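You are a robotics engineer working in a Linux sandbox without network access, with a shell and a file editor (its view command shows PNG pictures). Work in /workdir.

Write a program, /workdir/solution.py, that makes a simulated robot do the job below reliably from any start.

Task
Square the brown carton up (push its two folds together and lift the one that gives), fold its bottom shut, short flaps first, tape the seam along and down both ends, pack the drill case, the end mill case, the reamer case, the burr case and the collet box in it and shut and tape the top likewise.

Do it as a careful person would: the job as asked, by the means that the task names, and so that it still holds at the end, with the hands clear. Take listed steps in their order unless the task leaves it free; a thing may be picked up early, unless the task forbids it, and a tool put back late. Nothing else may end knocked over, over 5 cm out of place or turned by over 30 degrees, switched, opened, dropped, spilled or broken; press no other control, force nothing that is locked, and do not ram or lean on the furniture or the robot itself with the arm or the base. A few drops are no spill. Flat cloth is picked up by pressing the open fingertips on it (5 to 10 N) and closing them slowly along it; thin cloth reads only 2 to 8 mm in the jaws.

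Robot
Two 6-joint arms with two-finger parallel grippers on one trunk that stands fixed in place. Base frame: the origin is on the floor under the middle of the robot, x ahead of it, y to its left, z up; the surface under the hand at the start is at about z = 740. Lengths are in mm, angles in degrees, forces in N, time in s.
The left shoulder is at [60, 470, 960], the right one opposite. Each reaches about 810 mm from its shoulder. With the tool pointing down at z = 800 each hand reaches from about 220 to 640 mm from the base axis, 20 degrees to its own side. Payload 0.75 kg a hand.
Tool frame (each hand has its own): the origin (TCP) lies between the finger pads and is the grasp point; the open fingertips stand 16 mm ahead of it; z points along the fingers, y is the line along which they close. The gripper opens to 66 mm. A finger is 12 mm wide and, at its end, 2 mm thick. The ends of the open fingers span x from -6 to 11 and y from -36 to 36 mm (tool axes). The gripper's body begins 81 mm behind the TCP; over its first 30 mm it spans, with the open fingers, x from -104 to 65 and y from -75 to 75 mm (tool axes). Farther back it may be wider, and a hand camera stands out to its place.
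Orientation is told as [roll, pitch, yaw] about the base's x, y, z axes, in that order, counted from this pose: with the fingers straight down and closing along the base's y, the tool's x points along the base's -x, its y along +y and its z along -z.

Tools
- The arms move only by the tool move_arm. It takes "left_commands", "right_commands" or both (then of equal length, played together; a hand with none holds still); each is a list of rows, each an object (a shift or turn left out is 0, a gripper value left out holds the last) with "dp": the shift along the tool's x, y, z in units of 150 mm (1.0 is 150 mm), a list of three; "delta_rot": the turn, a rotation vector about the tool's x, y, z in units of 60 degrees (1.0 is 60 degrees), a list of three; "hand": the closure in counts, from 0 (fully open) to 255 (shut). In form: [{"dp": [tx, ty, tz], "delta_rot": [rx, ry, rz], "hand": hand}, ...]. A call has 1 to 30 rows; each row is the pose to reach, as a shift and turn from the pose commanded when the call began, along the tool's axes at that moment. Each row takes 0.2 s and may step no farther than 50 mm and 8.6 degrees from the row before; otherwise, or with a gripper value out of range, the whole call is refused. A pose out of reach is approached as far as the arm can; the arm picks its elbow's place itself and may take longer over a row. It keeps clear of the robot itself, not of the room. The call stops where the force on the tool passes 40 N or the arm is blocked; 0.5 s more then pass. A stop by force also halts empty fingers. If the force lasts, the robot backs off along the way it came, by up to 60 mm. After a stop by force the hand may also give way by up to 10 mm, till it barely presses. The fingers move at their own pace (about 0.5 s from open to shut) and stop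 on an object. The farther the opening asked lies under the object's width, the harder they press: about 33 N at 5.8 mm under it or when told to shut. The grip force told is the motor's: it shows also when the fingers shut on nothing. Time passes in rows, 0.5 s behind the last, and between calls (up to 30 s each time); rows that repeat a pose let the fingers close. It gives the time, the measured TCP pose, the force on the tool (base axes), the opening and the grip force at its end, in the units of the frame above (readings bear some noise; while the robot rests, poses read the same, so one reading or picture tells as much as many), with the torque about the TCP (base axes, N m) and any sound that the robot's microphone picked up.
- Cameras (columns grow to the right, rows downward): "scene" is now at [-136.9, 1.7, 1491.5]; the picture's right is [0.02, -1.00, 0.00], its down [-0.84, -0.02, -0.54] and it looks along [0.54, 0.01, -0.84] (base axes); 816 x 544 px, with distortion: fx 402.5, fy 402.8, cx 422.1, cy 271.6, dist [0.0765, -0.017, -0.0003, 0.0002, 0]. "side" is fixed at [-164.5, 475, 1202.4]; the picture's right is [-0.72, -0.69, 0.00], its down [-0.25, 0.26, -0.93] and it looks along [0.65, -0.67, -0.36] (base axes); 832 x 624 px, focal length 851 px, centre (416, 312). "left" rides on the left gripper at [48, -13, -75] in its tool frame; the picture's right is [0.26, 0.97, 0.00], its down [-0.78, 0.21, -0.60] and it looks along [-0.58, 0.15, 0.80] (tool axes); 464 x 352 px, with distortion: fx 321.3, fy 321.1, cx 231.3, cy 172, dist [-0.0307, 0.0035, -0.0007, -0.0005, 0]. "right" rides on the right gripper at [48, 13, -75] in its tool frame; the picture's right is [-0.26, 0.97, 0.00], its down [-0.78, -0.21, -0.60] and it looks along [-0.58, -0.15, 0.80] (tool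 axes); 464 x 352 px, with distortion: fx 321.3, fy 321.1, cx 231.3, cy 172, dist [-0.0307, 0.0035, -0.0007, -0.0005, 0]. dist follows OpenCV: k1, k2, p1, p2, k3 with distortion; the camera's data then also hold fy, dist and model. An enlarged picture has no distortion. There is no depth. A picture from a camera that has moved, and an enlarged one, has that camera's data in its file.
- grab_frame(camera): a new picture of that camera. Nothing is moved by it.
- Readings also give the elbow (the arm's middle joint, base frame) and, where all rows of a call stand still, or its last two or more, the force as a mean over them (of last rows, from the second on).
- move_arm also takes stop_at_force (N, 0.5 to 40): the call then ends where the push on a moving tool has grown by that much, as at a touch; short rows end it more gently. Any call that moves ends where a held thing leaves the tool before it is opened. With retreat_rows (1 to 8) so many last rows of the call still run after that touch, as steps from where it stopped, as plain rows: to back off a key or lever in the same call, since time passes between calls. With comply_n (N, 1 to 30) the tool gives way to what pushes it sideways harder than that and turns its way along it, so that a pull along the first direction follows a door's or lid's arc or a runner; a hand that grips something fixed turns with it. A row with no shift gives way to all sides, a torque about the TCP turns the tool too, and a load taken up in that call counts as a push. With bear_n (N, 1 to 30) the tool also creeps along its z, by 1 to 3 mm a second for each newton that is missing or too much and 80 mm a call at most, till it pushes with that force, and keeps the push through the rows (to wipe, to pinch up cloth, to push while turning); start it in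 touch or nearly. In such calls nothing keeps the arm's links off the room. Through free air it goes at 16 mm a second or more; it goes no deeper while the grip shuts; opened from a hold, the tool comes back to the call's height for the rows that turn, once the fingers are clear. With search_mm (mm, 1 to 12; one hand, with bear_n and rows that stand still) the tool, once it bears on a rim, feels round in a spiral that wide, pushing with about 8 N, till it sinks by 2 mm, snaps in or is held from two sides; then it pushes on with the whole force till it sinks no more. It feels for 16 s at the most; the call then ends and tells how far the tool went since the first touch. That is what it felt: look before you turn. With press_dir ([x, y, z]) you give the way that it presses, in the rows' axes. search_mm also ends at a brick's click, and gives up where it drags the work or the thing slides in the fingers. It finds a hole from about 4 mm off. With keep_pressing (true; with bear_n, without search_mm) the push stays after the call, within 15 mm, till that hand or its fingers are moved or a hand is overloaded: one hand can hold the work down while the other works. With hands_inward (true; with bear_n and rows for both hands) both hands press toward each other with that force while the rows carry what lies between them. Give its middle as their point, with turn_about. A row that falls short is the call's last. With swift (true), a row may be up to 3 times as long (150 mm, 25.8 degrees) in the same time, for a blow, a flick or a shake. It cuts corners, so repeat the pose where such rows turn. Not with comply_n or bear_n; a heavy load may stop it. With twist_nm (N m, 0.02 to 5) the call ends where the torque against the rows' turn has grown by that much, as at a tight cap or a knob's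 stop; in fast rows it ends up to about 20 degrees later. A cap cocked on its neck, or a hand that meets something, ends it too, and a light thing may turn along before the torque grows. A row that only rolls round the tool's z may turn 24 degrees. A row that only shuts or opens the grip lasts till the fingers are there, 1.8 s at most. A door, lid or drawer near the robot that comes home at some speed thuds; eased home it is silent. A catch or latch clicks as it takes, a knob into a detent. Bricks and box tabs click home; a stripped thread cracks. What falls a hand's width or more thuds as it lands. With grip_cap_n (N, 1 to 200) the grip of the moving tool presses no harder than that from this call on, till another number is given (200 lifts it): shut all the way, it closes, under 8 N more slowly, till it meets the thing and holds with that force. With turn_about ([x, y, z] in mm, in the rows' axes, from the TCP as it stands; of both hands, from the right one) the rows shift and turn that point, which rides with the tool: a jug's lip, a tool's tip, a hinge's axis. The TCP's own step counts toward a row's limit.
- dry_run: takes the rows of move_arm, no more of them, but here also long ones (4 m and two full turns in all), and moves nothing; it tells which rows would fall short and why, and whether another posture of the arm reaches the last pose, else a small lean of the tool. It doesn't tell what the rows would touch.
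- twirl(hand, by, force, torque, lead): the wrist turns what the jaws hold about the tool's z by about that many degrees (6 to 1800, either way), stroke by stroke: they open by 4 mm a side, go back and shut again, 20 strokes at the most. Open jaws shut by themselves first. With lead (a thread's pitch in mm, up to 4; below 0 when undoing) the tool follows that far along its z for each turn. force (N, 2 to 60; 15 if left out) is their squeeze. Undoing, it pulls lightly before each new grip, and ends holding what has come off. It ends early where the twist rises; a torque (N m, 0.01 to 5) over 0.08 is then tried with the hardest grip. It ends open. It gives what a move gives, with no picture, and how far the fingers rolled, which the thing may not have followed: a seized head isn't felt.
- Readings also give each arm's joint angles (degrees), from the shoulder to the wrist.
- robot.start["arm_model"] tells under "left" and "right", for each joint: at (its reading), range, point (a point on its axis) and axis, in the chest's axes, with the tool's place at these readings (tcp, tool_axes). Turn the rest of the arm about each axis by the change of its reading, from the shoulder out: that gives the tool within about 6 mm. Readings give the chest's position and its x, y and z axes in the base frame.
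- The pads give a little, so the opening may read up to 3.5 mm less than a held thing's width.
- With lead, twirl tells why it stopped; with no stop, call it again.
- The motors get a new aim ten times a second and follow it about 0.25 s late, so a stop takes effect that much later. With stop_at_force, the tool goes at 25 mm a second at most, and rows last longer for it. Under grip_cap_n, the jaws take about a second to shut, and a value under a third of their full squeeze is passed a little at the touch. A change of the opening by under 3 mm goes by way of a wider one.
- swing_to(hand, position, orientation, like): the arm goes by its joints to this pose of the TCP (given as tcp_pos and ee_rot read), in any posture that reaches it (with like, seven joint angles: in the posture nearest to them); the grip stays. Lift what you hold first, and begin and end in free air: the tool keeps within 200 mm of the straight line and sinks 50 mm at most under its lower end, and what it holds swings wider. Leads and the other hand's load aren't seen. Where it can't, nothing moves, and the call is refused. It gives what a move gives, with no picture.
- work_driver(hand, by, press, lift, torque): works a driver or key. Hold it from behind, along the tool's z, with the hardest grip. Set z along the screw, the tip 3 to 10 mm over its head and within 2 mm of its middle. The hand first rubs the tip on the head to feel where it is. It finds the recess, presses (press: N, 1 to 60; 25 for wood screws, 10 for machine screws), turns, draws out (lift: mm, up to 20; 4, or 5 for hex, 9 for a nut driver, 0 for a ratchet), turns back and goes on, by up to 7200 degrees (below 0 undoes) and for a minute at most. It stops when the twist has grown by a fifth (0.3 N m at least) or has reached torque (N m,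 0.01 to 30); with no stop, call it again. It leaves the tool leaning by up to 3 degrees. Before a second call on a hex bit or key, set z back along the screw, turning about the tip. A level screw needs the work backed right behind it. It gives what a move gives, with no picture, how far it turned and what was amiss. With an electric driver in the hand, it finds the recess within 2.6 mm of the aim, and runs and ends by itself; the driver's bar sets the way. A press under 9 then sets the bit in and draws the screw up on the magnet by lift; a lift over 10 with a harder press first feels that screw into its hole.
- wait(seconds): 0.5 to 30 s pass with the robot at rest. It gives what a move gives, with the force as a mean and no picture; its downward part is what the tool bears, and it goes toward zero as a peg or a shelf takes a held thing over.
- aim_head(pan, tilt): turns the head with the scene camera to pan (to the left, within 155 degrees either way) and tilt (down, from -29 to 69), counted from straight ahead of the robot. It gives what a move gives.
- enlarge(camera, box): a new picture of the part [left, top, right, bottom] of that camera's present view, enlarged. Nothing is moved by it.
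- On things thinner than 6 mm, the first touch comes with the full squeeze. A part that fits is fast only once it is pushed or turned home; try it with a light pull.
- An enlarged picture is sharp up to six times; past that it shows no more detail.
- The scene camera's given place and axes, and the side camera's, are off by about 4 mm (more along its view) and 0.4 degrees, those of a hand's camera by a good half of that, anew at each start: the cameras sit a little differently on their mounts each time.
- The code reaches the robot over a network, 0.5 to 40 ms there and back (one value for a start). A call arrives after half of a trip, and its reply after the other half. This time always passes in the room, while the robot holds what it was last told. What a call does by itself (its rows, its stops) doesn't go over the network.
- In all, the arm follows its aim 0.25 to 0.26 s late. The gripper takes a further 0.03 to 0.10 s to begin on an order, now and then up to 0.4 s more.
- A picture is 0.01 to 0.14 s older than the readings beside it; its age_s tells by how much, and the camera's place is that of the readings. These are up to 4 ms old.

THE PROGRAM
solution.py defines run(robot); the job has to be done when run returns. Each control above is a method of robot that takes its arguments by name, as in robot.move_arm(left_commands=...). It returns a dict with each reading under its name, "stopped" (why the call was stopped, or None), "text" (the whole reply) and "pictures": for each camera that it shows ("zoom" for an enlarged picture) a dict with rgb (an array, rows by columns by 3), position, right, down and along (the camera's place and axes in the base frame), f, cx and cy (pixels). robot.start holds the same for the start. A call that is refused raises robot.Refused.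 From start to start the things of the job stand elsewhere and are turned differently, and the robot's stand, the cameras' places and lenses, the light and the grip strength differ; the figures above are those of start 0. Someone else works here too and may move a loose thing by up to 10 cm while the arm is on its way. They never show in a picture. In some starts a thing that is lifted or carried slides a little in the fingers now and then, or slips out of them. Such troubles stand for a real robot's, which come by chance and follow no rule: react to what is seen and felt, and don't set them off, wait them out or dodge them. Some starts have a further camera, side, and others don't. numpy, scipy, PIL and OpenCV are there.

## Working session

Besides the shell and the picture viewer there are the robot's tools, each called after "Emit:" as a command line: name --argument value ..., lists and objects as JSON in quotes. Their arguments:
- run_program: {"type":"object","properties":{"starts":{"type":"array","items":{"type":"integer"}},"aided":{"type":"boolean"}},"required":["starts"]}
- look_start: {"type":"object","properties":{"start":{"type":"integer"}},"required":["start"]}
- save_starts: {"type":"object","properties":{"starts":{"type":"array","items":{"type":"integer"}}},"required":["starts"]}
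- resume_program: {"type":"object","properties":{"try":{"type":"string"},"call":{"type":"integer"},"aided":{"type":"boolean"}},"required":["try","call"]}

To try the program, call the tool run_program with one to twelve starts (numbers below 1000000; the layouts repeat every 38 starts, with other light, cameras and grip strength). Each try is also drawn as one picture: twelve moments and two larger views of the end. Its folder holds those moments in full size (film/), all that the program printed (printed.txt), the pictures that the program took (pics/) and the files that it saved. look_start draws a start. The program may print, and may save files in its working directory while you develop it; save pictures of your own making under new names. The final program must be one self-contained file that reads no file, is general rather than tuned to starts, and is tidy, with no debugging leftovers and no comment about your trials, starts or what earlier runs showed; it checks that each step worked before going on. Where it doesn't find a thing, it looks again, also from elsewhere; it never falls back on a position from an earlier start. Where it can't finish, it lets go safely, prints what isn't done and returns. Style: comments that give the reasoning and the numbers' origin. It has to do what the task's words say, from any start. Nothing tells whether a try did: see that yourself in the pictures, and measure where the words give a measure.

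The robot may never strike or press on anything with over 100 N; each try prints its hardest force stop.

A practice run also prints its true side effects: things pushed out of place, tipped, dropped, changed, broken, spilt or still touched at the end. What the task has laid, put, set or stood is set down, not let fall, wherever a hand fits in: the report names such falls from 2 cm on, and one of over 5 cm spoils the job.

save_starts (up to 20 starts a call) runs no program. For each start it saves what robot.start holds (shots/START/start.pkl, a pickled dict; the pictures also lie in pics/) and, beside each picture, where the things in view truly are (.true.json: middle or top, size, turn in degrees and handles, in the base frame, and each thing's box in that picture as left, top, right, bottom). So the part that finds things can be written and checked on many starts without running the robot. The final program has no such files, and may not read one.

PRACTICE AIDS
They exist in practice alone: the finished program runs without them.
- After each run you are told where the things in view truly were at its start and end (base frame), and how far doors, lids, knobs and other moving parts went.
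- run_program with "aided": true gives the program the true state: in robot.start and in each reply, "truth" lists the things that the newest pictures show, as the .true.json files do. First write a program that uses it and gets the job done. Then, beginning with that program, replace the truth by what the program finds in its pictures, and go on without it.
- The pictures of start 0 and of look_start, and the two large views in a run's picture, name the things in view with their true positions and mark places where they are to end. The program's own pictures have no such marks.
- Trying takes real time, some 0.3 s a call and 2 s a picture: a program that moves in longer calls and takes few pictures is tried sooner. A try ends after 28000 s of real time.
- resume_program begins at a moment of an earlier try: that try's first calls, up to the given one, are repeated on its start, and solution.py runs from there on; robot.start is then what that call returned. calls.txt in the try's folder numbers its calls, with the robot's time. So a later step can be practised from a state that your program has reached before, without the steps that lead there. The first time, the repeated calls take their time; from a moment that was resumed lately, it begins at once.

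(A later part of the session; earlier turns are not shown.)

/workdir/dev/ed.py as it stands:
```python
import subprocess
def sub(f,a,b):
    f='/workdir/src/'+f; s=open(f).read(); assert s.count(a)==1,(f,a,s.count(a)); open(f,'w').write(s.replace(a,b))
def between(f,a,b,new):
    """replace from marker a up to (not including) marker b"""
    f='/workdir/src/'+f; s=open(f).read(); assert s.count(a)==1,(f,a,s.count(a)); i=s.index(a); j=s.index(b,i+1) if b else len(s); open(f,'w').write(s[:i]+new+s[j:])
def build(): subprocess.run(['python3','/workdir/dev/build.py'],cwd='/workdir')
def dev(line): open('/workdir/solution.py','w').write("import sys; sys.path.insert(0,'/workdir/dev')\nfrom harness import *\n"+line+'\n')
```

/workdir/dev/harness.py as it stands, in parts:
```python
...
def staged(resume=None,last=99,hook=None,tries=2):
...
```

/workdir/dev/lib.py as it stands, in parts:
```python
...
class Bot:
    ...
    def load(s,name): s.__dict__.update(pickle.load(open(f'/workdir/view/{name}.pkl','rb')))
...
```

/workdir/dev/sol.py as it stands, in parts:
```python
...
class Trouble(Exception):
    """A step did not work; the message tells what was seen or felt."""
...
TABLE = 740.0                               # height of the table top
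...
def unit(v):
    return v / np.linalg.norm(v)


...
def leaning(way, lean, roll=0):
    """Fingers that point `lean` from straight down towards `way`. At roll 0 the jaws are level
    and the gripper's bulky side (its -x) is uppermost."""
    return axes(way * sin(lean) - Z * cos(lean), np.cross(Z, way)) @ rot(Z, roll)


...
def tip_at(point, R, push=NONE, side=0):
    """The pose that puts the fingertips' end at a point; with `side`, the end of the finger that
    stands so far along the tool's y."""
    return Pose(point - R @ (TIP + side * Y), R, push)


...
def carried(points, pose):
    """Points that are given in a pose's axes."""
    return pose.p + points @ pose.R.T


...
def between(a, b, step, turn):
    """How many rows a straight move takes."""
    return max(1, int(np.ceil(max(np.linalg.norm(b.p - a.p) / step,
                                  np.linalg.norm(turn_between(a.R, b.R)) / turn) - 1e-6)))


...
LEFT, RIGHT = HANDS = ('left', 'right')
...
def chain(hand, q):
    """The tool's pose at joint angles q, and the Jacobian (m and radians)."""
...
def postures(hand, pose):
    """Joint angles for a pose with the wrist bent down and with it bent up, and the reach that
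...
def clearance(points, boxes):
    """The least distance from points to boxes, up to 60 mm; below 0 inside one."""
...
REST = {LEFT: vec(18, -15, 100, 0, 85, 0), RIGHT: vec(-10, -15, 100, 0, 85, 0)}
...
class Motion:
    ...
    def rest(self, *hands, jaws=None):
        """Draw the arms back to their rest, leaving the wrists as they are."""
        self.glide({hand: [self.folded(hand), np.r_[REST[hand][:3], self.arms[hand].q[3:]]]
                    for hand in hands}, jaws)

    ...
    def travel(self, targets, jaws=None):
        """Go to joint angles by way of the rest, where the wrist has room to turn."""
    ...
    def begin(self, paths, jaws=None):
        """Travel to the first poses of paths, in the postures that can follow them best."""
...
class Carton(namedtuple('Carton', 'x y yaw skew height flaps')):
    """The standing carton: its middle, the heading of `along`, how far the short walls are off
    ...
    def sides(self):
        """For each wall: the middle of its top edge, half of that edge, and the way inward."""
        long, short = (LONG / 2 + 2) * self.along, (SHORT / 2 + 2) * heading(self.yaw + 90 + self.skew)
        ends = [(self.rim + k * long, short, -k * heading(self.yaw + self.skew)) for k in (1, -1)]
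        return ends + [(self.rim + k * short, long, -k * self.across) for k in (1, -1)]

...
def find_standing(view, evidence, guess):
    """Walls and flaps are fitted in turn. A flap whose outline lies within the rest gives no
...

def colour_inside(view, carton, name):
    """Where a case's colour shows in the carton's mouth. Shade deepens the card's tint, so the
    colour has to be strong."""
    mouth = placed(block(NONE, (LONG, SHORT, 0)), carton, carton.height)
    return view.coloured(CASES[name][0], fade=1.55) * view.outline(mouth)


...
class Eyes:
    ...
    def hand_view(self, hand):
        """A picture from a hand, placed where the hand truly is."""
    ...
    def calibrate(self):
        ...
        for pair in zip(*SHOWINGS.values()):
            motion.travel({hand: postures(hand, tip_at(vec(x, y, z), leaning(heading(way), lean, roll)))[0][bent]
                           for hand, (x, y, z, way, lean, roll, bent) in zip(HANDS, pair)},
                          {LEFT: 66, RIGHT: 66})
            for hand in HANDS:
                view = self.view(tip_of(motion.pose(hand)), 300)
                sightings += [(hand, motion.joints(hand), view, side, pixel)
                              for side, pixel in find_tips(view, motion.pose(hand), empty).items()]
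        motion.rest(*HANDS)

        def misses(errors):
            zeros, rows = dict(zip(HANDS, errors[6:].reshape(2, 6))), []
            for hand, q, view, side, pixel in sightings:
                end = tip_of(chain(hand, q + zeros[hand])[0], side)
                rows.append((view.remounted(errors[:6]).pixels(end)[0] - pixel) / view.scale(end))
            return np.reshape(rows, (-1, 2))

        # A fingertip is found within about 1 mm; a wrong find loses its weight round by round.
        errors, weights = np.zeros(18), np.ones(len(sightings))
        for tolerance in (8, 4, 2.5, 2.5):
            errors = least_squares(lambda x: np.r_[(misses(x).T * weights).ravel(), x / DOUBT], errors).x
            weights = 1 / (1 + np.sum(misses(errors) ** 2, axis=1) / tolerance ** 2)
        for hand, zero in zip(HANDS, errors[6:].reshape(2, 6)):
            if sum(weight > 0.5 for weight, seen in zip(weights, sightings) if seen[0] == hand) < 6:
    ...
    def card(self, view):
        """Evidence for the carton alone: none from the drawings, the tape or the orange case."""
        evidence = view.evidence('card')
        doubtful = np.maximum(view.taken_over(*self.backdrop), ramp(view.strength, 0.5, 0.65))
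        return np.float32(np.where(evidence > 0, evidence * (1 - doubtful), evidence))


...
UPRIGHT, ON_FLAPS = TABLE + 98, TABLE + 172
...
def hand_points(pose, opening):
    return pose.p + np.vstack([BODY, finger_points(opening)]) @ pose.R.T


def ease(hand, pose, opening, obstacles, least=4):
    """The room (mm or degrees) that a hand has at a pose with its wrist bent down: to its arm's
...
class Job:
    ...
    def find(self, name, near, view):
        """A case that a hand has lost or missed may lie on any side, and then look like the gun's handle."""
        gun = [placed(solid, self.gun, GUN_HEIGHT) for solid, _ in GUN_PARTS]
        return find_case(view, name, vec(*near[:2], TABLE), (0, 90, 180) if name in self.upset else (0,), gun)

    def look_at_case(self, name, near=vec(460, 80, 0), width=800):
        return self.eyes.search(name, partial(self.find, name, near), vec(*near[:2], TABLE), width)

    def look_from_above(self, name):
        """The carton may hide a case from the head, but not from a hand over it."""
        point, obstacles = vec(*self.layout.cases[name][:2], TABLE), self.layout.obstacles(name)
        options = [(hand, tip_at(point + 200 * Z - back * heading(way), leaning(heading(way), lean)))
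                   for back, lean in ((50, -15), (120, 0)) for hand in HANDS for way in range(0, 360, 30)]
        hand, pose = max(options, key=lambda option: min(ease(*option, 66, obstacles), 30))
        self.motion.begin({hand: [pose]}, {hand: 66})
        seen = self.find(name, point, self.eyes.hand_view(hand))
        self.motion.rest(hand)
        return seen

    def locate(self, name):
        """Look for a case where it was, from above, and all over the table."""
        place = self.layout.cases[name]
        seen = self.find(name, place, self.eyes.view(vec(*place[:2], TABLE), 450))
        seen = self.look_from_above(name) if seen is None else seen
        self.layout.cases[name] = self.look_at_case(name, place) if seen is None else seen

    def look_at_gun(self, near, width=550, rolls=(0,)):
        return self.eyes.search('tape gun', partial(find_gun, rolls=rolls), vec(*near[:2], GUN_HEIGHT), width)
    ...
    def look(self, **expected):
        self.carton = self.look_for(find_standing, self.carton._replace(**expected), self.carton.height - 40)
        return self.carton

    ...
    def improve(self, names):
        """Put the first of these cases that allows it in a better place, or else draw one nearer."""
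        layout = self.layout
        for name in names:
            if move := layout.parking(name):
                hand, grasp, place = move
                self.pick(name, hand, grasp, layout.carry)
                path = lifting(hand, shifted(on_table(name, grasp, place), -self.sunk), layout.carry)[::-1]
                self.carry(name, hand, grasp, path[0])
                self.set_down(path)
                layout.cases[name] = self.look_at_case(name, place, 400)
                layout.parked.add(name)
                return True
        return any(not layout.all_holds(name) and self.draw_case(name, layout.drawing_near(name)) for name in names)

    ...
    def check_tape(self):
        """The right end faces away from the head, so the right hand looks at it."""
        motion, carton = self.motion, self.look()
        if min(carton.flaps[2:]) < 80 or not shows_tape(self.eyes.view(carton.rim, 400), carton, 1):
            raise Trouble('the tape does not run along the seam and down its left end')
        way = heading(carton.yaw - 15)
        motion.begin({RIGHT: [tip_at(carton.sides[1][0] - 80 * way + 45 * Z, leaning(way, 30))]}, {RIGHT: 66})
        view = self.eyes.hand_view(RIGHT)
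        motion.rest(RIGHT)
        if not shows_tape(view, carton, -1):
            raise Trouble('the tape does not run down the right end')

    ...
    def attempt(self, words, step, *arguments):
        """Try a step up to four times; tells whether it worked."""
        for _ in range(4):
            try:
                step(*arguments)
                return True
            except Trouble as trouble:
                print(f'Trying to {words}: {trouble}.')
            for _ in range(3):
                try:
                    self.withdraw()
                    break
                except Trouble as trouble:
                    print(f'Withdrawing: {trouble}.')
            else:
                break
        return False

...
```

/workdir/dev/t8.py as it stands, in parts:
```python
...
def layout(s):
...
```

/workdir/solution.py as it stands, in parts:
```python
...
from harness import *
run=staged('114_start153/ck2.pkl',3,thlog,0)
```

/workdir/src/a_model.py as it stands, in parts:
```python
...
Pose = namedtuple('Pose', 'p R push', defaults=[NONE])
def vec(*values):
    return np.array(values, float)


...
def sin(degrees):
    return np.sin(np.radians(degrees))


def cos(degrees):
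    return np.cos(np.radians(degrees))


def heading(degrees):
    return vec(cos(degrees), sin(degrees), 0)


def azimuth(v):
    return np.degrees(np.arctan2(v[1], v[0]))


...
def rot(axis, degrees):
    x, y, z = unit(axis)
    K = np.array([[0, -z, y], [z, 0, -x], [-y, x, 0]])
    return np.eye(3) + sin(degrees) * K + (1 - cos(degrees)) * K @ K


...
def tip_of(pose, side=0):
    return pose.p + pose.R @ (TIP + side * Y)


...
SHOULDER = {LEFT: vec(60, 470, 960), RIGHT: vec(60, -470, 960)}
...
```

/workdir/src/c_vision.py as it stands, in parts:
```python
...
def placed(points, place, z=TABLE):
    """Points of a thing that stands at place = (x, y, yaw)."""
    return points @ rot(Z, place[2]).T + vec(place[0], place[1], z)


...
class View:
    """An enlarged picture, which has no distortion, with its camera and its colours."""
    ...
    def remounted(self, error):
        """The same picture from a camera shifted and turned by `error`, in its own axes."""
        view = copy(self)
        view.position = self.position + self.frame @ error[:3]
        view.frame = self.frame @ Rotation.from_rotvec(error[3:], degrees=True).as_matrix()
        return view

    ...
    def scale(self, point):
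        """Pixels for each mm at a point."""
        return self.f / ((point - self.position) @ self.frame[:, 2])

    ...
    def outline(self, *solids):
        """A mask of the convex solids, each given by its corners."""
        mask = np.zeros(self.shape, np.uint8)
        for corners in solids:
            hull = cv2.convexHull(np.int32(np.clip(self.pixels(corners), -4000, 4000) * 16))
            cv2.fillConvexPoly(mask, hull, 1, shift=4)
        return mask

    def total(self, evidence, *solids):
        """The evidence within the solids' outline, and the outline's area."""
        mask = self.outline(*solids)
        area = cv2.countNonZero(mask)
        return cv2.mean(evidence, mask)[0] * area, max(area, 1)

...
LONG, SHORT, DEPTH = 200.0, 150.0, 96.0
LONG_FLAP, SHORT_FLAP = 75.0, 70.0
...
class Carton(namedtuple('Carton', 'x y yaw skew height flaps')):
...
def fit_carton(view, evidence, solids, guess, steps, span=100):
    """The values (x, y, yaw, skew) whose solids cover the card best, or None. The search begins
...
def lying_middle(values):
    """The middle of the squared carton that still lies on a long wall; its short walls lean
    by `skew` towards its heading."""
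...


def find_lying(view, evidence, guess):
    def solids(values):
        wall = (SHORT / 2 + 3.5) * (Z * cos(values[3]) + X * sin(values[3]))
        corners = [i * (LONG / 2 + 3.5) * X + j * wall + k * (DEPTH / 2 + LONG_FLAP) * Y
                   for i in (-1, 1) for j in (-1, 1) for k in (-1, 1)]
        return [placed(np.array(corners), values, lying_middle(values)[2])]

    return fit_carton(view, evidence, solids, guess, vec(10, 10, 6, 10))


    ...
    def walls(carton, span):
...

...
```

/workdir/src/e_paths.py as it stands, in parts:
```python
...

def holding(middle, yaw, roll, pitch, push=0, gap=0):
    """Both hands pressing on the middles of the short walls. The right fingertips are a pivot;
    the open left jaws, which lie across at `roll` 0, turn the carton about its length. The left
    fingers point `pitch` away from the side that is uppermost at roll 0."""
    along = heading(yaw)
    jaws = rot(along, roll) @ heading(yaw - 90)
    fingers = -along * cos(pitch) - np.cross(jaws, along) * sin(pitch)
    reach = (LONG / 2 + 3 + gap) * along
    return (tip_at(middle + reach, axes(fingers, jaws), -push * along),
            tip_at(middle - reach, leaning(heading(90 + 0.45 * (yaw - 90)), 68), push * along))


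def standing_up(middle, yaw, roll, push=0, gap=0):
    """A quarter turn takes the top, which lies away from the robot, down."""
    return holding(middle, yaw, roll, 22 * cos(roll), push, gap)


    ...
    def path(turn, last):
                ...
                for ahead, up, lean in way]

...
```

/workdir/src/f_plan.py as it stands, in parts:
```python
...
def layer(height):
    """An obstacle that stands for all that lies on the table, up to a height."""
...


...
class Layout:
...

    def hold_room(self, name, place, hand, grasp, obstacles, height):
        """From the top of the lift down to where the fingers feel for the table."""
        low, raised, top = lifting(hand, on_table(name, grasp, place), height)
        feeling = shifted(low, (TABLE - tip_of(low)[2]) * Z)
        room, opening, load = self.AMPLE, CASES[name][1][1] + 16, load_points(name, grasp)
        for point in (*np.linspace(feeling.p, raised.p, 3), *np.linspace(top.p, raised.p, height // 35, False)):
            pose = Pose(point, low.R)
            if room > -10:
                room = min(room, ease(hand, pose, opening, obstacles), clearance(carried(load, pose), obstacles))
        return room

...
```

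```bash
cd /workdir/dev; for d in ../runs/1{0[5-9],1[0-4]}_start*; do a=$(grep -A2 "3 stand it bottom" $d/log.txt 2>/dev/null| grep true | sed 's/up \[.*\] th/th/' | cut -c1-110); n=$(grep "3 stand it bottom\|fold_short_flaps" $d/log.txt 2>/dev/null | head -2 | grep -o "\[[0-9]*\]" | tr -d '[]' | tr '\n' ' '); b=$(grep "fold_long_flaps" $d/log.txt 2>/dev/null | head -1 | awk '{print $3,$4,$6,$NF}'); c=$(grep "fold_short_flaps" $d/log.txt 2>/dev/null | head -1 | awk '{print $3,$4,$6,$NF}'); [ -n "$a" ] && echo "$(basename $d) $a $n | $c | $b"; done
```

```text
109_start114     true [ 381.5 -106.   863.6] yaw -40.1 th 71.0 | seen [ 381.8 -104.5  140.8  -19.1  912.     1.1    0.4   - 178 211  | [328.0, -167.0, -42.0 m21 | [340.0, -172.0, -36.0 m20
109_start126     true [ 377.2 -110.1  863.6] yaw -42.7 th 88.0 | seen [ 384.2 -105.4  138.6   -1.8  912.     2.2   -0.8   - 222 243  | [321.0, -167.0, -42.0 m21 | [332.0, -170.0, -34.0 m20
109_start127     true [380.5 -98.7 863.6] yaw -40.5 th 87.3 | seen [ 388.5 -104.1  139.8   -2.2  912.     6.8   -0.6   -2.4 164 185  | [328.0, -157.0, -41.0 m21 | [342.0, -159.0, -35.0 m20
109_start128     true [ 383.8 -102.5  863.7] yaw -39.0 th 72.1 | seen [ 383.8 -103.   141.2  -17.9  912.    -2.3   -0.9   - 200 233  | [333.0, -166.0, -41.0 m21 | [346.0, -168.0, -36.0 m20
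109_start132     true [ 378.2 -102.6  863.6] yaw -40.5 th 78.2 | seen [ 382.3 -107.7  140.   -11.4  912.     0.9   -0.1   - 193 226  | [323.0, -159.0, -42.0 m21 | [332.0, -162.0, -37.0 m21
110_start114     true [ 391.5 -108.4  863.6] yaw -41.1 th 84.9 | seen [ 390.2 -107.   140.8   -4.8  912.     2.1    0.2     198 220  | [337.0, -163.0, -43.0 m21 | [352.0, -166.0, -33.0 m9
110_start127     true [390.4 -98.8 863.6] yaw -42.0 th 89.1 | seen [ 397.9 -104.3  138.2   -1.   912.     2.3   -0.6   -1.7 166 187  | [336.0, -157.0, -42.0 m17 | [353.0, -160.0, -35.0 m12
110_start131     true [ 391.  -104.7  863.7] yaw -40.7 th 82.5 | seen [ 389.1 -106.9  140.7   -8.3  912.     0.5    0.5     199 231  | [336.0, -155.0, -42.0 m17 | [344.0, -159.0, -36.0 m20
110_start133     true [ 390.  -104.2  863.6] yaw -40.6 th 77.7 | seen [ 394.4 -100.7  140.1  -12.4  912.    -0.9   -0.3   - 181 213  | [333.0, -165.0, -42.0 m21 | [348.0, -168.0, -37.0 m19
110_start134     true [ 385.2 -102.6  863.6] yaw -36.2 th 75.8 | seen [ 387.6 -107.5  144.2  -14.1  912.     1.1    0.2     159 193  | [335.0, -156.0, -42.0 m21 | [345.0, -160.0, -36.0 m20
110_start135     true [ 391.5 -105.5  863.6] yaw -40.4 th 76.4 | seen [ 395.1 -106.7  140.5  -13.2  912.     4.8   -2.5   - 193 225  | [335.0, -164.0, -41.0 m21 | [353.0, -166.0, -34.0 m10
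110_start136     true [ 389.7 -103.7  863.6] yaw -40.6 th 87.3 | seen [ 392.7 -106.4  139.6   -3.4  912.    -0.6    1.2   - 156 177  | [336.0, -160.0, -42.0 m21 | [344.0, -162.0, -35.0 m20
112_start127     true [390.  -99.5 863.6] yaw -40.7 th 86.8 | seen [ 396.6 -104.8  139.5   -3.1  912.     7.9   -0.7   -1.4 164 185  | [338.0, -157.0, -42.0 m18 | [355.0, -158.0, -35.0 m12
112_start136     true [ 391.6 -103.8  863.7] yaw -41.0 th 88.8 | seen [ 393.8 -105.9  139.3   -1.6  912.    -0.7    1.    - 156 176  | [338.0, -161.0, -41.0 m21 | [349.0, -166.0, -33.0 m15
112_start137     true [ 395.7 -103.   863.6] yaw -38.6 th 70.4 | seen [ 393.2 -106.   142.4  -19.1  912.     0.5    0.1     208 241  | [343.0, -160.0, -43.0 m21 | [356.0, -164.0, -35.0 m19
112_start138     true [ 386.  -109.5  863.6] yaw -41.4 th 86.4 | seen [ 394.6 -107.   140.4   -3.2  912.     1.3   -1.9     164 185  | [336.0, -172.0, -41.0 m21 | [347.0, -176.0, -35.0 m14
112_start139     true [ 387.6 -103.   863.7] yaw -35.6 th 63.1 | seen [ 392.  -104.5  144.6  -26.6  912.     1.8   -1.    - 195 228  | [332.0, -161.0, -42.0 m19 | [345.0, -163.0, -33.0 m15
112_start142     true [ 393.2 -104.6  863.6] yaw -37.5 th 74.1 | seen [ 394.4 -108.1  142.8  -15.4  912.     1.4   -0.9   - 242 275  | [337.0, -160.0, -41.0 m21 | [348.0, -164.0, -35.0 m19
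114_start151     true [ 389.1 -107.2  863.6] yaw -39.1 th 79.6 | seen [ 389.3 -107.3  141.3  -10.1  912.     2.2    0.5   - 191 224  | [336.0, -160.0, -42.0 m20 | [348.0, -165.0, -35.0 m20
114_start152     true [ 391.2 -106.8  863.7] yaw -41.6 th 78.2 | seen [ 390.1 -106.1  140.3  -12.   912.     0.5    0.1     200 233  | [338.0, -161.0, -43.0 m20 | [348.0, -166.0, -36.0 m19
114_start153     true [384.1 -89.4 811.8] yaw -43.6 th 65.4 | seen [327.3 -91.4 126.2   7.3 912.   17.1  13.7 -11.6  -7.2] 218  |  | 
114_start154     true [ 393.5 -104.6  863.6] yaw -42.1 th 88.0 | seen [ 399.1 -103.9  138.9   -1.4  912.     2.1    0.    - 179 200  | [341.0, -167.0, -40.0 m21 | [357.0, -165.0, -34.0 m3
114_start155     true [ 389.  -104.1  863.6] yaw -38.6 th 73.0 | seen [ 395.8 -106.2  142.6  -16.1  912.    -0.1   -1.1   - 147 180  | [331.0, -164.0, -42.0 m21 | [343.0, -165.0, -35.0 m19
114_start156     true [ 389.5 -105.   863.6] yaw -43.2 th 87.8 | seen [ 392.3 -104.6  138.5   -3.1  912.     0.7    1.1   - 198 219  | [331.0, -158.0, -44.0 m12 | [341.0, -164.0, -38.0 m21
114_start157     true [ 398.9 -103.5  863.6] yaw -39.3 th 85.5 | seen [ 391.7 -107.4  141.1   -4.7  912.     2.3   -0.6   - 222 243  | [349.0, -165.0, -39.0 m21 | [361.0, -167.0, -31.0 m6
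114_start158     true [ 389.1 -109.1  863.6] yaw -42.6 th 83.7 | seen [ 391.6 -107.8  138.9   -6.3  912.     1.     1.5     182 203  | [333.0, -160.0, -44.0 m13 | [347.0, -165.0, -35.0 m19
114_start159     true [ 392.3 -106.6  863.6] yaw -40.3 th 73.4 | seen [ 390.7 -104.7  141.3  -16.1  912.     0.7    0.2   - 147 179  | [341.0, -162.0, -42.0 m21 | [351.0, -170.0, -35.0 m16
114_start160     true [ 391.2 -105.3  863.6] yaw -40.2 th 84.3 | seen [ 393.4 -107.4  140.7   -5.9  912.     0.     1.3   - 222 243  | [338.0, -159.0, -42.0 m21 | [355.0, -165.0, -33.0 m7
114_start161     true [ 390.2 -103.5  863.6] yaw -39.9 th 79.6 | seen [ 394.3 -107.1  140.   -10.6  912.     0.9   -0.7   - 243 276  | [334.0, -159.0, -41.0 m21 | [345.0, -160.0, -36.0 m20
114_start162     true [ 397.1 -102.8  863.6] yaw -41.8 th 87.9 | seen [ 394.5 -106.4  139.1   -1.8  912.     2.    -1.2   - 181 202  | [345.0, -159.0, -42.0 m21 | [359.0, -163.0, -35.0 m19
```

```bash
cd /workdir/dev; sed -n 150,234p ../src/a_model.py; python3 - <<'EOF'
from ed import *
sub('e_paths.py','''def holding(middle, yaw, roll, pitch, push=0, gap=0):
    """Both hands pressing on the middles of the short walls. The right fingertips are a pivot;
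    the open left jaws, which lie across at `roll` 0, turn the carton about its length. The left
    fingers point `pitch` away from the side that is uppermost at roll 0."""
    along = heading(yaw)
    jaws = rot(along, roll) @ heading(yaw - 90)
    fingers = -along * cos(pitch) - np.cross(jaws, along) * sin(pitch)
    reach = (LONG / 2 + 3 + gap) * along
''','''def holding(middle, yaw, roll, pitch, push=0, gap=0, stagger=0):
    """Both hands pressing on the middles of the short walls. The right fingertips are a pivot;
    the open left jaws, which lie across at `roll` 0, turn the carton about its length. At roll 0
    the left fingers point down by `pitch`, and lie lower by `stagger` and the right ones higher."""
    along = heading(yaw)
    jaws, up = rot(along, roll) @ heading(yaw - 90), rot(along, roll) @ Z
    fingers = -along * cos(pitch) - up * sin(pitch)
    reach = (LONG / 2 + 3 + gap) * along - stagger * up
''')
sub('e_paths.py','''    """A quarter turn takes the top, which lies away from the robot, down."""
    return holding(middle, yaw, roll, 22 * cos(roll), push, gap)''','''    """A quarter turn takes the top, which lies away from the robot, down. The short walls still
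    lean by 15 degrees, and from 25 on the fingers would slide off. Staggered, the hands push them
    upright instead, by about 2 degrees a millimetre."""
    return holding(middle, yaw, roll, 22 * cos(roll), push, gap, stagger=5)''')
sub('c_vision.py','''def find_lying(view, evidence, guess):
    def solids(values):
        wall = (SHORT / 2 + 3.5) * (Z * cos(values[3]) + X * sin(values[3]))
        corners = [i * (LONG / 2 + 3.5) * X + j * wall + k * (DEPTH / 2 + LONG_FLAP) * Y
                   for i in (-1, 1) for j in (-1, 1) for k in (-1, 1)]
        return [placed(np.array(corners), values, lying_middle(values)[2])]

    return fit_carton(view, evidence, solids, guess, vec(10, 10, 6, 10))
''','''def lying_solids(values):
    wall = (SHORT / 2 + 3.5) * (Z * cos(values[3]) + X * sin(values[3]))
    corners = [i * (LONG / 2 + 3.5) * X + j * wall + k * (DEPTH / 2 + LONG_FLAP) * Y
               for i in (-1, 1) for j in (-1, 1) for k in (-1, 1)]
    return [placed(np.array(corners), values, lying_middle(values)[2])]


def find_lying(view, evidence, guess):
    return fit_carton(view, evidence, lying_solids, guess, vec(10, 10, 6, 10))
''')
build()
EOF
cat > t62.py <<'EOF'
# standing vs lying cover after stand_up
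import sys,glob,pickle,os,re
from harness import *
from PIL import Image
def views(d):
    P=pickle.load(open(d+'/pics.pkl','rb'))
    files=sorted(glob.glob(d+'/pics/*_zoom.png'),key=lambda f:int(os.path.basename(f).split('_')[0]))[-len(P):]
    return P,files
def getview(job,p,f):
    return View(dict(p[1],rgb=np.array(Image.open(f).convert('RGB'))),job.eyes.white).remounted(job.eyes.mounting)
def one(d):
    try: n,i,job,_=pickle.load(open(d+'/ck3.pkl','rb'))
    except Exception as e: return str(e)
    P,files=views(d); j=[k for k,p in enumerate(P) if p[0]<n][-1]
    v=getview(job,P[j],files[j]); e=job.eyes.card(v); c=job.carton; s=v.scale(c.rim)**2
    l=find_lying(v,e,vec(c.x,c.y,c.yaw-180,15))
    ins=e[v.outline(*c.solids())>0]
    return f"{d[-12:]} stand {v.total(e,*c.solids())[0]/s:.0f} lying {l is not None and v.total(e,*lying_solids(l))[0]/s:.0f} {l} flaps {np.array(c.flaps)}"
if __name__=='__main__':
    from multiprocessing import Pool
    for r in Pool().map(one,sorted(glob.glob('/workdir/runs/11[2-5]_start*'))): print(r)
EOF
python3 t62.py; nproc
```

```text
    elbow = SHOULDER[hand] + waist @ rot(Y, q[1]) @ UPPER_ARM
    wrist = elbow + FOREARM * fore[:, 2]
    p = wrist + HAND_LENGTH * R[:, 2]
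    spin = np.array([s * Z, waist[:, 1], waist[:, 1], s * fore[:, 2], rolled[:, 1], s * R[:, 2]])
    lever = (p - np.array([SHOULDER[hand], SHOULDER[hand], elbow, wrist, wrist, wrist])) / 1000
    return Pose(p, R), np.hstack([np.cross(spin, lever), spin]).T


def postures(hand, pose):
    """Joint angles for a pose with the wrist bent down and with it bent up, and the reach that
    is left over (mm)."""
    s = MIRROR[hand]
    wrist = pose.p - HAND_LENGTH * pose.R[:, 2] - SHOULDER[hand]
    upper, distance = np.linalg.norm(UPPER_ARM), np.linalg.norm(wrist)
    crook = np.degrees(np.arctan2(UPPER_ARM[0], UPPER_ARM[2]))
    bend = np.arccos(np.clip((distance ** 2 - upper ** 2 - FOREARM ** 2) / (2 * upper * FOREARM),
                             -1, 1))
    lift = (np.arctan2(np.hypot(*wrist[:2]), wrist[2])
            - np.arctan2(FOREARM * np.sin(bend), upper + FOREARM * np.cos(bend)))
    arm = [s * azimuth(wrist), np.degrees(lift) - crook, np.degrees(bend) + crook]
    M = (rot(Z, s * arm[0]) @ rot(Y, arm[1] + arm[2])).T @ pose.R
    pitch = np.degrees(np.arccos(np.clip(M[2, 2], -1, 1)))
    first, last = s * azimuth(M[:, 2]), s * azimuth([-M[2, 0], M[2, 1]])
    return ([vec(*arm, first, pitch, last), vec(*arm, wrap(first + 180), -pitch, wrap(last + 180))],
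            upper + FOREARM - distance)


def nearest_posture(hand, pose, q):
    """The joint angles for a pose that lie nearest q, and their margin to the arm's limits."""
    both, spare = postures(hand, pose)
    best = min(both, key=lambda option: np.abs(option - q).sum())
    return best, min(spare, (best - RANGES[:, 0]).min(), (RANGES[:, 1] - best).min())


def margin(hand, poses, q):
    """The least margin (mm or degrees) along straight moves through poses, beginning at q. A
    joint that would have to jump, as near the wrist's singularity, counts against it."""
    least = nearest_posture(hand, poses[0], q)[1]
    for a, b in zip(poses, poses[1:]):
        for pose in blend(a, b, between(a, b, 25, 5)):
            following, spare = nearest_posture(hand, pose, q)
            least, q = min(least, spare, 30 - np.abs(following - q).max()), following
    return least


def droop(q, J):
    """How far the joints sink under the arm's own weight (degrees), fitted like STIFFNESS."""
    fore = sin(q[1] + q[2])
    return vec(0, 0.15 + 1.05 * sin(q[1] + 11.3) + 0.45 * fore - J[2, 4], 0.8 * fore - 0.35,
               -3.5 * J[2, 3], -J[2, 4], 0)


def lattice(xs, ys, zs, pitch=14):
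    sides = [np.linspace(a, b, int(abs(b - a) / pitch) + 2) for a, b in (xs, ys, zs)]
    return np.stack(np.meshgrid(*sides), -1).reshape(-1, 3)


def finger_points(opening, length=70):
    """Corners of the fingers' cross-sections in the tool's axes: 10 mm by 2 mm at the end, and
    growing at 18 degrees on the edges and 21 degrees on the backs."""
    return np.array([TIP + (i * (5 + 0.32 * back), j * (opening / 2 + 2 + 0.38 * back), -back)
                     for back in range(0, length + 1, 10) for i in (-1, 0, 1) for j in (-1, 1)])


# The rest of the gripper in the tool's axes: finger rail, camera, mount and wrist.
BODY = np.vstack([lattice((-30, 30), (-75, 75), (-75, -100)),
                  lattice((40, 65), (-26, 26), (-70, -90)),
                  lattice((-40, -110), (-22, 22), (-100, -150)),
                  lattice((-28, 28), (-28, 28), (-100, -225), 30)])

# An obstacle: middle, axes and half sizes.
Box = namedtuple('Box', 'middle axes half')
PLATE = Box(vec(-20, 0, 783), np.eye(3), vec(200, 700, 50))     # the deck that bears the arms


def clearance(points, boxes):
    """The least distance from points to boxes, up to 60 mm; below 0 inside one."""
    least, middle = 60.0, points.mean(0)
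    radius = np.linalg.norm(points - middle, axis=1).max()
    for box in boxes:
        if np.max(np.abs((middle - box.middle) @ box.axes) - box.half) - radius < least:
            out = np.abs((points - box.middle) @ box.axes) - box.half
            least = min(least, (np.linalg.norm(np.maximum(out, 0), axis=1)
                                + np.minimum(out.max(1), 0)).min())
    return least
112_start127 stand 50346 lying 0 None flaps [ 7.9 -0.7 -1.4  0.1]
112_start136 stand 47077 lying 0 None flaps [-0.7  1.  -0.8  0.1]
112_start137 stand 43151 lying 0 None flaps [ 0.5  0.1  0.5 -0.7]
112_start138 stand 49706 lying 0 None flaps [ 1.3 -1.9  0.7 -1.6]
112_start139 stand 38684 lying 0 None flaps [ 1.8 -1.  -2.8  0.4]
[Errno 2] No such file or directory: '/workdir/runs/112_start140/ck3.pkl'
[Errno 2] No such file or directory: '/workdir/runs/112_start141/ck3.pkl'
112_start142 stand 43480 lying 0 None flaps [ 1.4 -0.9 -0.4  1.2]
[Errno 2] No such file or directory: '/workdir/runs/113_start143/ck3.pkl'
[Errno 2] No such file or directory: '/workdir/runs/113_start144/ck3.pkl'
[Errno 2] No such file or directory: '/workdir/runs/113_start145/ck3.pkl'
[Errno 2] No such file or directory: '/workdir/runs/113_start146/ck3.pkl'
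[Errno 2] No such file or directory: '/workdir/runs/113_start147/ck3.pkl'
[Errno 2] No such file or directory: '/workdir/runs/113_start148/ck3.pkl'
[Errno 2] No such file or directory: '/workdir/runs/113_start149/ck3.pkl'
[Errno 2] No such file or directory: '/workdir/runs/113_start150/ck3.pkl'
114_start151 stand 46784 lying 0 None flaps [ 2.2  0.5 -0.3  0.9]
114_start152 stand 46139 lying 37837 [ 451.1 -103.  -111.5   14.3] flaps [ 0.5  0.1  0.1 -0.6]
114_start153 stand 50841 lying 53796 [379.  -91.1 -43.3  18.1] flaps [ 17.1  13.7 -11.6  -7.2]
114_start154 stand 50521 lying 42666 [ 483.3 -115.4  -25.2   48.2] flaps [ 2.1  0.  -0.9 -1. ]
114_start155 stand 43171 lying 0 None flaps [-0.1 -1.1 -0.1 -0.9]
114_start156 stand 49843 lying 0 None flaps [ 0.7  1.1 -0.9 -0.1]
114_start157 stand 49416 lying 0 None flaps [ 2.3 -0.6 -0.3 -0.9]
114_start158 stand 47745 lying 0 None flaps [ 1.   1.5  0.1 -0.2]
114_start159 stand 43310 lying 0 None flaps [ 0.7  0.2 -0.1  0.1]
114_start160 stand 47107 lying 0 None flaps [ 0.   1.3 -0.9 -0.9]
114_start161 stand 48006 lying 0 None flaps [ 0.9 -0.7 -1.4  0.2]
114_start162 stand 49232 lying 0 None flaps [ 2.  -1.2 -0.5 -0.8]
115_start153 stand 49798 lying 52908 [377.7 -95.5 -42.6  16.4] flaps [ 18.1  11.9  -7.3 -19.5]
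2
```

```bash
cd /workdir/dev; python3 - <<'EOF'
from ed import *
sub('c_vision.py','''def colour_inside(''','''def find_unturned(view, evidence, guess):
    """The carton that should stand, if one that still lies covers the card better; else None."""
    lying = find_lying(view, evidence, vec(guess.x, guess.y, guess.yaw - 180, 15))
    standing = None if lying is None else find_standing(view, evidence, guess)
    if standing and view.total(evidence, *standing.solids())[0] > view.total(evidence, *lying_solids(lying))[0]:
        return None
    return lying


def colour_inside(''')
sub('g_job.py','''            motion.rest(*HANDS)
        self.look()

    def fold_short_flaps''','''            motion.rest(*HANDS)
        view = self.eyes.view(self.carton.rim - 40 * Z, 560)
        if (lying := find_unturned(view, self.eyes.card(view), self.carton)) is not None:
            self.carton, self.lying = None, lying
            raise Trouble('the carton has not turned with the hands')
        self.look()

    def fold_short_flaps''')
between('g_job.py','''    def look_from_above(''','''    def locate(''','''    def look_from_above(self, name):
        """The carton may hide a case from the head, but not from a hand that looks past it."""
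        point, obstacles = vec(*self.layout.cases[name][:2], TABLE), self.layout.obstacles(name)

        def room(option):
            sight = np.linspace(point, carried(CAMERA, option[1]), 20)
            return min(4 * ease(*option, 66, obstacles), clearance(sight, self.layout.carton))

        for back, lean in ((50, -15), (120, 0)):
            hand, pose = max(((hand, tip_at(point + 200 * Z - back * heading(way), leaning(heading(way), lean)))
                              for hand in HANDS for way in range(0, 360, 15)), key=room)
            self.motion.begin({hand: [pose]}, {hand: 66})
            seen = self.find(name, point, self.eyes.hand_view(hand))
            self.motion.rest(hand)
            if seen is not None:
                break
        return seen

''')
sub('a_model.py','''# An obstacle: middle''','''CAMERA = vec(48, 0, -75)

# An obstacle: middle''')
sub('a_model.py','''(-100, -225), 30)])

CAMERA''','''(-100, -225), 30)])
CAMERA''')
sub('g_job.py','''                layout.cases[name] = self.look_at_case(name, place, 400)
                layout.parked.add(name)
''','''                layout.cases[name] = np.append(place, 0)
                layout.parked.add(name)
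                self.locate(name)
''')
sub('g_job.py','''        way = heading(carton.yaw - 15)
        motion.begin({RIGHT: [tip_at(carton.sides[1][0] - 80 * way + 45 * Z, leaning(way, 30))]}, {RIGHT: 66})
''','''        poses = [tip_at(carton.sides[1][0] - 80 * way + 45 * Z, leaning(way, 30))
                 for way in (heading(carton.yaw - turn) for turn in range(15, 41, 5))]
        motion.begin({RIGHT: [max(poses, key=lambda pose: min(postures(RIGHT, pose)[1], 25))]}, {RIGHT: 66})
''')
sub('g_job.py','''up to four times; tells whether it worked."""
        for _ in range(4):''','''up to six times; tells whether it worked."""
        for _ in range(6):''')
build()
EOF
grep -n "def locate" -B3 -A8 sol.py
cat > t63.py <<'EOF'
from harness import *
for c in [Carton(402,-95,147,0,ON_FLAPS,(90,)*4),Carton(392,-95,149,0,ON_FLAPS,(90,)*4),Carton(392,-102,144,0,ON_FLAPS,(90,)*4),Carton(392,-105,138,0,ON_FLAPS,(90,)*4),Carton(402,-100,141,0,UPRIGHT,(90,)*4),Carton(410,-90,155,0,ON_FLAPS,(90,)*4)]:
    print(np.array([postures(RIGHT,tip_at(c.sides[1][0] - 80 * way + 45 * Z, leaning(way, 30)))[1] for way in (heading(c.yaw - turn) for turn in range(15, 41, 5))]))
job=pickle.load(open('../runs/114_start161/ck8.pkl','rb'))[2]
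for P in [(556,73),(540,0),(560,-60),(500,-120),(480,150),(600,0),(350,-170)]:
  point, obstacles = vec(*P, TABLE), job.layout.obstacles('reamer case')
  def parts(option):
    sight = np.linspace(point, carried(CAMERA, option[1]), 20)
    return (4 * ease(*option, 66, obstacles), clearance(sight, job.layout.carton))
  for back, lean in ((50, -15), (120, 0)):
    hand, pose = max(((hand, tip_at(point + 200 * Z - back * heading(way), leaning(heading(way), lean)))
                              for hand in HANDS for way in range(0, 360, 15)), key=lambda o:min(parts(o)))
    print(P,hand,carried(CAMERA,pose),np.array(parts((hand,pose))))
EOF
python3 t63.py
```

```text
1788-                break
1789-        return seen
1790-
1791:    def locate(self, name):
1792-        """Look for a case where it was, from above, and all over the table."""
1793-        place = self.layout.cases[name]
1794-        seen = self.find(name, place, self.eyes.view(vec(*place[:2], TABLE), 450))
1795-        seen = self.look_from_above(name) if seen is None else seen
1796-        self.layout.cases[name] = self.look_at_case(name, place) if seen is None else seen
1797-
1798-    def look_at_gun(self, near, width=550, rolls=(0,)):
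1799-        return self.eyes.search('tape gun', partial(find_gun, rolls=rolls), vec(*near[:2], GUN_HEIGHT), width)
[-3.7 10.6 25.2 40.2 55.3 70.5]
[-2.9 11.2 25.8 40.7 55.7 70.9]
[19.9 34.3 49.  64.  79.1 94.2]
[ 46.3  61.   75.9  90.9 106.  120.9]
[ 42.1  57.3  72.7  88.3 104.1 119.8]
[-44.8 -31.  -16.8  -2.2  12.7  27.9]
(556, 73) left [ 605.4   23.6 1039.5] [-592.7   60. ]
(556, 73) left [ 513.3  232.4 1031. ] [37.1 51.3]
(540, 0) left [ 589.4  -49.4 1039.5] [-732.6   58.1]
(540, 0) left [ 423.3  116.7 1031. ] [30.  -1.5]
(560, -60) right [ 609.4  -10.6 1039.5] [-636.   60.]
(560, -60) right [ 477.5 -202.9 1031. ] [42.2 29.8]
(500, -120) right [ 569.9 -120.  1039.5] [31.7 33.1]
(500, -120) right [ 417.5 -262.9 1031. ] [104.1  60. ]
(480, 150) left [ 547.5  168.1 1039.5] [56.4 56.4]
(480, 150) left [ 522.7  309.4 1031. ] [74.4 60. ]
(600, 0) left [ 649.4  -49.4 1039.5] [-902.8   60. ]
(600, 0) left [ 483.3  116.7 1031. ] [-498.1   44.6]
(350, -170) right [ 280.1 -170.  1039.5] [130.2  60. ]
(350, -170) right [ 185. -170. 1031.] [182.4  60. ]
```

```bash
cd /workdir/dev; grep -n "def leaning" -A8 ../src/a_model.py; grep -n "def tip_at" -A6 ../src/a_model.py; python3 - <<'EOF'
from ed import *
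between('g_job.py','''    def look_from_above(''','''    def locate(''','''    def look_from_above(self, name):
        """The carton may hide a case from the head, but not from a hand that looks past it."""
        for hand, pose in self.layout.lookouts(name):
            self.motion.travel({hand: postures(hand, pose)[0][0]}, {hand: 66})
            seen = self.find(name, self.layout.cases[name], self.eyes.hand_view(hand))
            self.motion.rest(hand)
            if seen is not None:
                return seen
        return None

''')
sub('a_model.py','''CAMERA = vec(48, 0, -75)
''','''CAMERA, SIGHT = vec(48, 0, -75), vec(-0.4, 0, 0.92)     # its place, and a line between the open fingers
''')
sub('f_plan.py','''    def hold_room(self''','''    def lookouts(self, name):
        """Hands and poses from which a hand's camera sees a case past the carton, from far and near."""
        point, obstacles = vec(*self.cases[name][:2], TABLE), self.obstacles(name) + [layer(50)]

        def room(option):
            sight = np.linspace(point, carried(CAMERA, option[1]), 20)
            return min(4 * ease(*option, 66, obstacles), 5 + clearance(sight, self.carton)) * (option[1].R @ SIGHT)[2]

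        turns = [(hand, leaning(heading(azimuth(point - SHOULDER[hand]) + turn), lean, roll)) for hand in HANDS
                 for turn in (0, -45, 45) for lean in (0, 15, 30, 45) for roll in range(0, 360, 30)]
        best = [max(((hand, Pose(point - R @ (CAMERA + distance * SIGHT), R)) for hand, R in turns), key=room)
                for distance in (310, 210)]
        return [option for option in best if room(option) > 0]

    def hold_room(self''')
build()
EOF
cat > t63.py <<'EOF'
from harness import *
job=pickle.load(open('../runs/114_start161/ck8.pkl','rb'))[2]
for P in [(556,73),(540,0),(560,-60),(500,-120),(480,150),(600,0),(350,-170),(640,0),(480,0)]:
  job.layout.cases['reamer case']=vec(*P,90,0); t=time.time()
  for hand,pose in job.layout.lookouts('reamer case'):
    print(P,hand,carried(CAMERA,pose),tip_of(pose),'%.0f %.0f'%(ease(hand,pose,66,job.layout.obstacles('reamer case')),clearance(np.linspace(vec(*P,TABLE), carried(CAMERA,pose), 20),job.layout.carton)),postures(hand,pose)[0][0],'%.1f'%(time.time()-t))
EOF
python3 t63.py
```

```text
84:def leaning(way, lean, roll=0):
85-    """Fingers that point `lean` from straight down towards `way`. At roll 0 the jaws are level
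86-    and the gripper's bulky side (its -x) is uppermost."""
87-    return axes(way * sin(lean) - Z * cos(lean), np.cross(Z, way)) @ rot(Z, roll)
88-
89-
90-TIP = vec(3, 0, 16)                         # the end of the shut fingers, in the tool's axes
91-
92-
93:def tip_at(point, R, push=NONE, side=0):
94-    """The pose that puts the fingertips' end at a point; with `side`, the end of the finger that
95-    stands so far along the tool's y."""
96-    return Pose(point - R @ (TIP + side * Y), R, push)
97-
98-
99-def tip_of(pose, side=0):
(556, 73) right [ 639.6  164.6 1025.2] [609.3 131.3 934.2] -327 60 [ 47.6  65.5  11.3   0.  103.2 180. ] 0.4
(556, 73) right [612.7 135.  933.2] [582.3 101.8 842.2] -272 60 [ 47.6  71.4  11.3   0.   97.3 180. ] 0.4
(540, 0) left [ 628.6  -86.8 1025.2] [596.4 -55.3 934.2] -266 60 [  44.4   64.4   11.3   -0.   104.3 -180. ] 0.4
(540, 0) left [600.  -58.8 933.2] [567.9 -27.3 842.2] -209 60 [  44.4   70.8   11.3   -0.    97.9 -180. ] 0.4
(560, -60) left [ 645.1 -150.2 1025.2] [ 614.2 -117.5  934.2] -321 60 [  46.7   65.4   11.3   -0.   103.3 -180. ] 0.4
(560, -60) left [ 617.6 -121.1  933.2] [586.8 -88.4 842.2] -265 60 [  46.7   71.4   11.3   -0.    97.3 -180. ] 0.4
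(500, -120) left [ 574.1 -219.4 1025.2] [ 547.2 -183.3  934.2] -328 60 [  53.3   65.5   11.3   -0.   103.2 -180. ] 0.4
(500, -120) left [ 550.2 -187.3  933.2] [ 523.3 -151.3  842.2] -272 60 [  53.3   71.4   11.3   -0.    97.2 -180. ] 0.4
(480, 150) right [ 549.5  252.7 1025.2] [524.3 215.4 934.2] -341 60 [ 55.9  65.7  11.3   0.  103.  180. ] 0.4
(480, 150) right [527.1 219.5 933.2] [501.9 182.3 842.2] -285 60 [ 55.9  71.6  11.3   0.   97.1 180. ] 0.4
(600, 0) left [ 693.5  -81.4 1025.2] [659.6 -51.9 934.2] -308 60 [  41.    65.2   11.3   -0.   103.5 -180. ] 0.4
(600, 0) left [663.4 -55.1 933.2] [629.4 -25.6 842.2] -252 60 [ 41.   71.2  11.3  -0.   97.4 180. ] 0.4
(350, -170) left [ 401.2 -282.9 1025.2] [ 382.6 -242.   934.2] -296 60 [  65.6   65.    11.3   -0.   103.7 -180. ] 0.4
(350, -170) left [ 384.7 -246.5  933.2] [ 366.1 -205.5  842.2] -239 60 [  65.6   71.1   11.3   -0.    97.6 -180. ] 0.4
(640, 0) right [ 736.3   78.1 1025.2] [701.4  49.7 934.2] -338 60 [ 39.   65.7  11.3   0.  103.  180. ] 0.4
(640, 0) left [705.3 -52.9 933.2] [670.3 -24.6 842.2] -283 60 [  39.    71.5   11.3   -0.    97.2 -180. ] 0.4
(480, 0) left [ 562.6  -92.5 1025.2] [532.6 -58.9 934.2] -226 14 [  48.2   63.6   11.3   -0.   105.1 -180. ] 0.4
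(480, 0) left [536.  -62.6 933.2] [506.  -29.1 842.2] -168 14 [  48.2   70.3   11.3   -0.    98.4 -180. ] 0.4
```

```bash
cd /workdir/dev; python3 - <<'EOF'
from ed import *
between('f_plan.py','''    def lookouts(self''','''    def hold_room(self''','''    def lookouts(self, name):
        """Hands and poses whose cameras look steeply down on a case past the carton: far, then near."""
        point, obstacles = vec(*self.cases[name][:2], TABLE), self.obstacles(name) + [layer(50)]

        def score(option):
            camera = carried(CAMERA, option[1])
            free = clearance(np.linspace(point, camera, 20), self.carton)
            return min(4 * ease(*option, 66, obstacles), free) + 40 * unit(camera - point)[2]

        turns = [(hand, leaning(heading(azimuth(point - SHOULDER[hand]) + turn), lean, roll)) for hand in HANDS
                 for turn in (0, -45, 45) for lean in (0, 15, 30, 45) for roll in range(0, 360, 30)]
        best = [max(((hand, Pose(point - R @ (CAMERA + distance * SIGHT), R)) for hand, R in turns), key=score)
                for distance in (310, 210)]
        return [option for option in best if ease(*option, 66, obstacles) > 0]

''')
build()
EOF
python3 t63.py
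```

```text
(556, 73) left [ 553.7  212.4 1018. ] [549.7 165.7 927.9] 27 60 [  30.6   25.2   82.6    6.    42.6 -131.4] 0.5
(556, 73) left [588.4 162.3 928.1] [570.  123.2 836.1] 19 60 [ 21.5  46.9  69.7  52.2  52.3 118.4] 0.5
(540, 0) right [ 547.9  -79.  1040.7] [540.6 -54.7 942.4] 15 42 [  40.2   36.7   60.3    2.6   53.1 -155.2] 0.5
(540, 0) left [611.6 107.7 906.3] [573.2  58.8 826.1] 11 60 [ 26.8  57.4  50.6  47.7  58.1 156.1] 0.5
(560, -60) right [ 561.  -139.4 1040.7] [ 555.8 -114.5  942.4] 20 59 [  35.    30.9   70.3    2.9   48.9 -155.7] 0.5
(560, -60) right [ 593.4 -148.9  928.1] [ 574.6 -110.1  836.1] 17 60 [ 22.5  49.   65.4  51.   53.4 120.8] 0.5
(500, -120) right [ 487.1 -233.3 1029.3] [ 490.8 -200.9  933.2] 36 60 [15.6 20.6 96.4 52.1 56.1 84.2] 0.5
(500, -120) right [ 491.3 -196.7  936. ] [ 494.9 -164.4  839.8] 36 60 [20.  32.6 96.8 61.2 46.2 73.6] 0.5
(480, 150) left [ 475.3  184.9 1049. ] [476.2 178.4 947.7] 30 60 [ 24.4  19.1  88.5  29.6  59.  109.6] 0.5
(480, 150) left [476.8 173.6 949.3] [477.7 167.2 848. ] 35 60 [ 25.6  28.2  94.6  35.8  45.6 100.4] 0.5
(600, 0) left [ 545.9  129.3 1017.6] [558.8  88.2 925.7] 25 60 [  36.4   28.9   84.     8.6   22.4 -161.2] 0.4
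(600, 0) left [552.2  82.1 928.1] [577.2  46.9 836.1] 10 60 [27.9 57.9 47.9 46.  56.5 71.5] 0.4
(350, -170) right [ 314.8 -170.6 1049. ] [ 321.3 -170.5  947.7] 46 60 [  63.1    0.3  114.6  -32.8   54.8 -101. ] 0.6
(350, -170) right [ 350.4 -193.9  949.3] [ 350.3 -187.3  848. ] 56 60 [ 30.5  12.2 121.5  43.6  39.1  86.7] 0.6
(640, 0) left [ 581.3  127.3 1017.6] [595.8  86.7 925.7] 22 60 [  34.7   34.7   73.9    6.8   26.6 -159.2] 0.4
(640, 0) left [556.5  98.8 906.3] [600.3  54.6 826.1] 7 60 [26.5 63.4 38.7 44.3 58.7 45.1] 0.4
(480, 0) right [ 598.2 -190.   956. ] [ 555.7 -127.3  888.4] 12 41 [  25.3   45.6   54.1   29.4   70.6 -135.5] 0.6
(480, 0) right [ 560.1 -128.7  886.3] [517.5 -66.  818.8] 15 41 [  32.8   49.4   60.7   30.8   58.  -134.3] 0.6
```

```bash
cd /workdir/dev; python3 - <<'EOF'
from ed import *
sub('f_plan.py','(310, 210)','(310, 240)')
build()
dev("run=staged('114_start153/ck2.pkl',3,thlog,0)")
EOF
cat > t63.py <<'EOF'
from harness import *
job=pickle.load(open('../runs/114_start161/ck8.pkl','rb'))[2]
for P in [(556,73),(540,0),(560,-60),(500,-120),(480,150),(600,0),(350,-170),(640,0),(480,0),(350,150),(260,140),(260,-140)]:
  job.layout.cases['reamer case']=vec(*P,90,0); t=time.time(); ob=job.layout.obstacles('reamer case')
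  for hand,pose in job.layout.lookouts('reamer case'):
    q=postures(hand,pose)[0][0]; a=np.r_[q[0],REST[hand][1:3],q[3:]]
    print(P,hand,tip_of(pose),'%.0f'%min(clearance(hand_points(chain(hand,x)[0],66),ob) for x in np.linspace(a,q,20)))
EOF
python3 t63.py
```

```text
(556, 73) left [549.7 165.7 927.9] 60
(556, 73) left [550.2 134.2 865.2] 36
(540, 0) right [540.6 -54.7 942.4] 60
(540, 0) left [564.9  60.8 863. ] 27
(560, -60) right [ 555.8 -114.5  942.4] 60
(560, -60) right [555.6 -96.6 874.5] 29
(500, -120) right [ 490.8 -200.9  933.2] 60
(500, -120) right [ 493.7 -175.4  867.8] 60
(480, 150) left [476.2 178.4 947.7] 60
(480, 150) left [477.2 170.5 877.9] 58
(600, 0) left [558.8  88.2 925.7] 44
(600, 0) right [584.5 -81.1 852.4] 17
(350, -170) right [ 321.3 -170.5  947.7] 46
(350, -170) right [ 350.4 -190.7  877.9] 60
(640, 0) left [595.8  86.7 925.7] 41
(640, 0) left [600.2  89.1 839.7] 17
(480, 0) right [ 555.7 -127.3  888.4] 60
(480, 0) right [534.6 -61.9 852.4] 23
(350, 150) left [351.4 178.6 947.7] 60
(350, 150) left [351.  170.7 877.9] 54
(260, 140) left [266.8 167.9 947.7] 60
(260, 140) left [264.9 160.1 877.9] 33
(260, -140) right [ 232.1 -146.8  947.7] 60
(260, -140) right [ 239.9 -144.9  877.9] 20
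```

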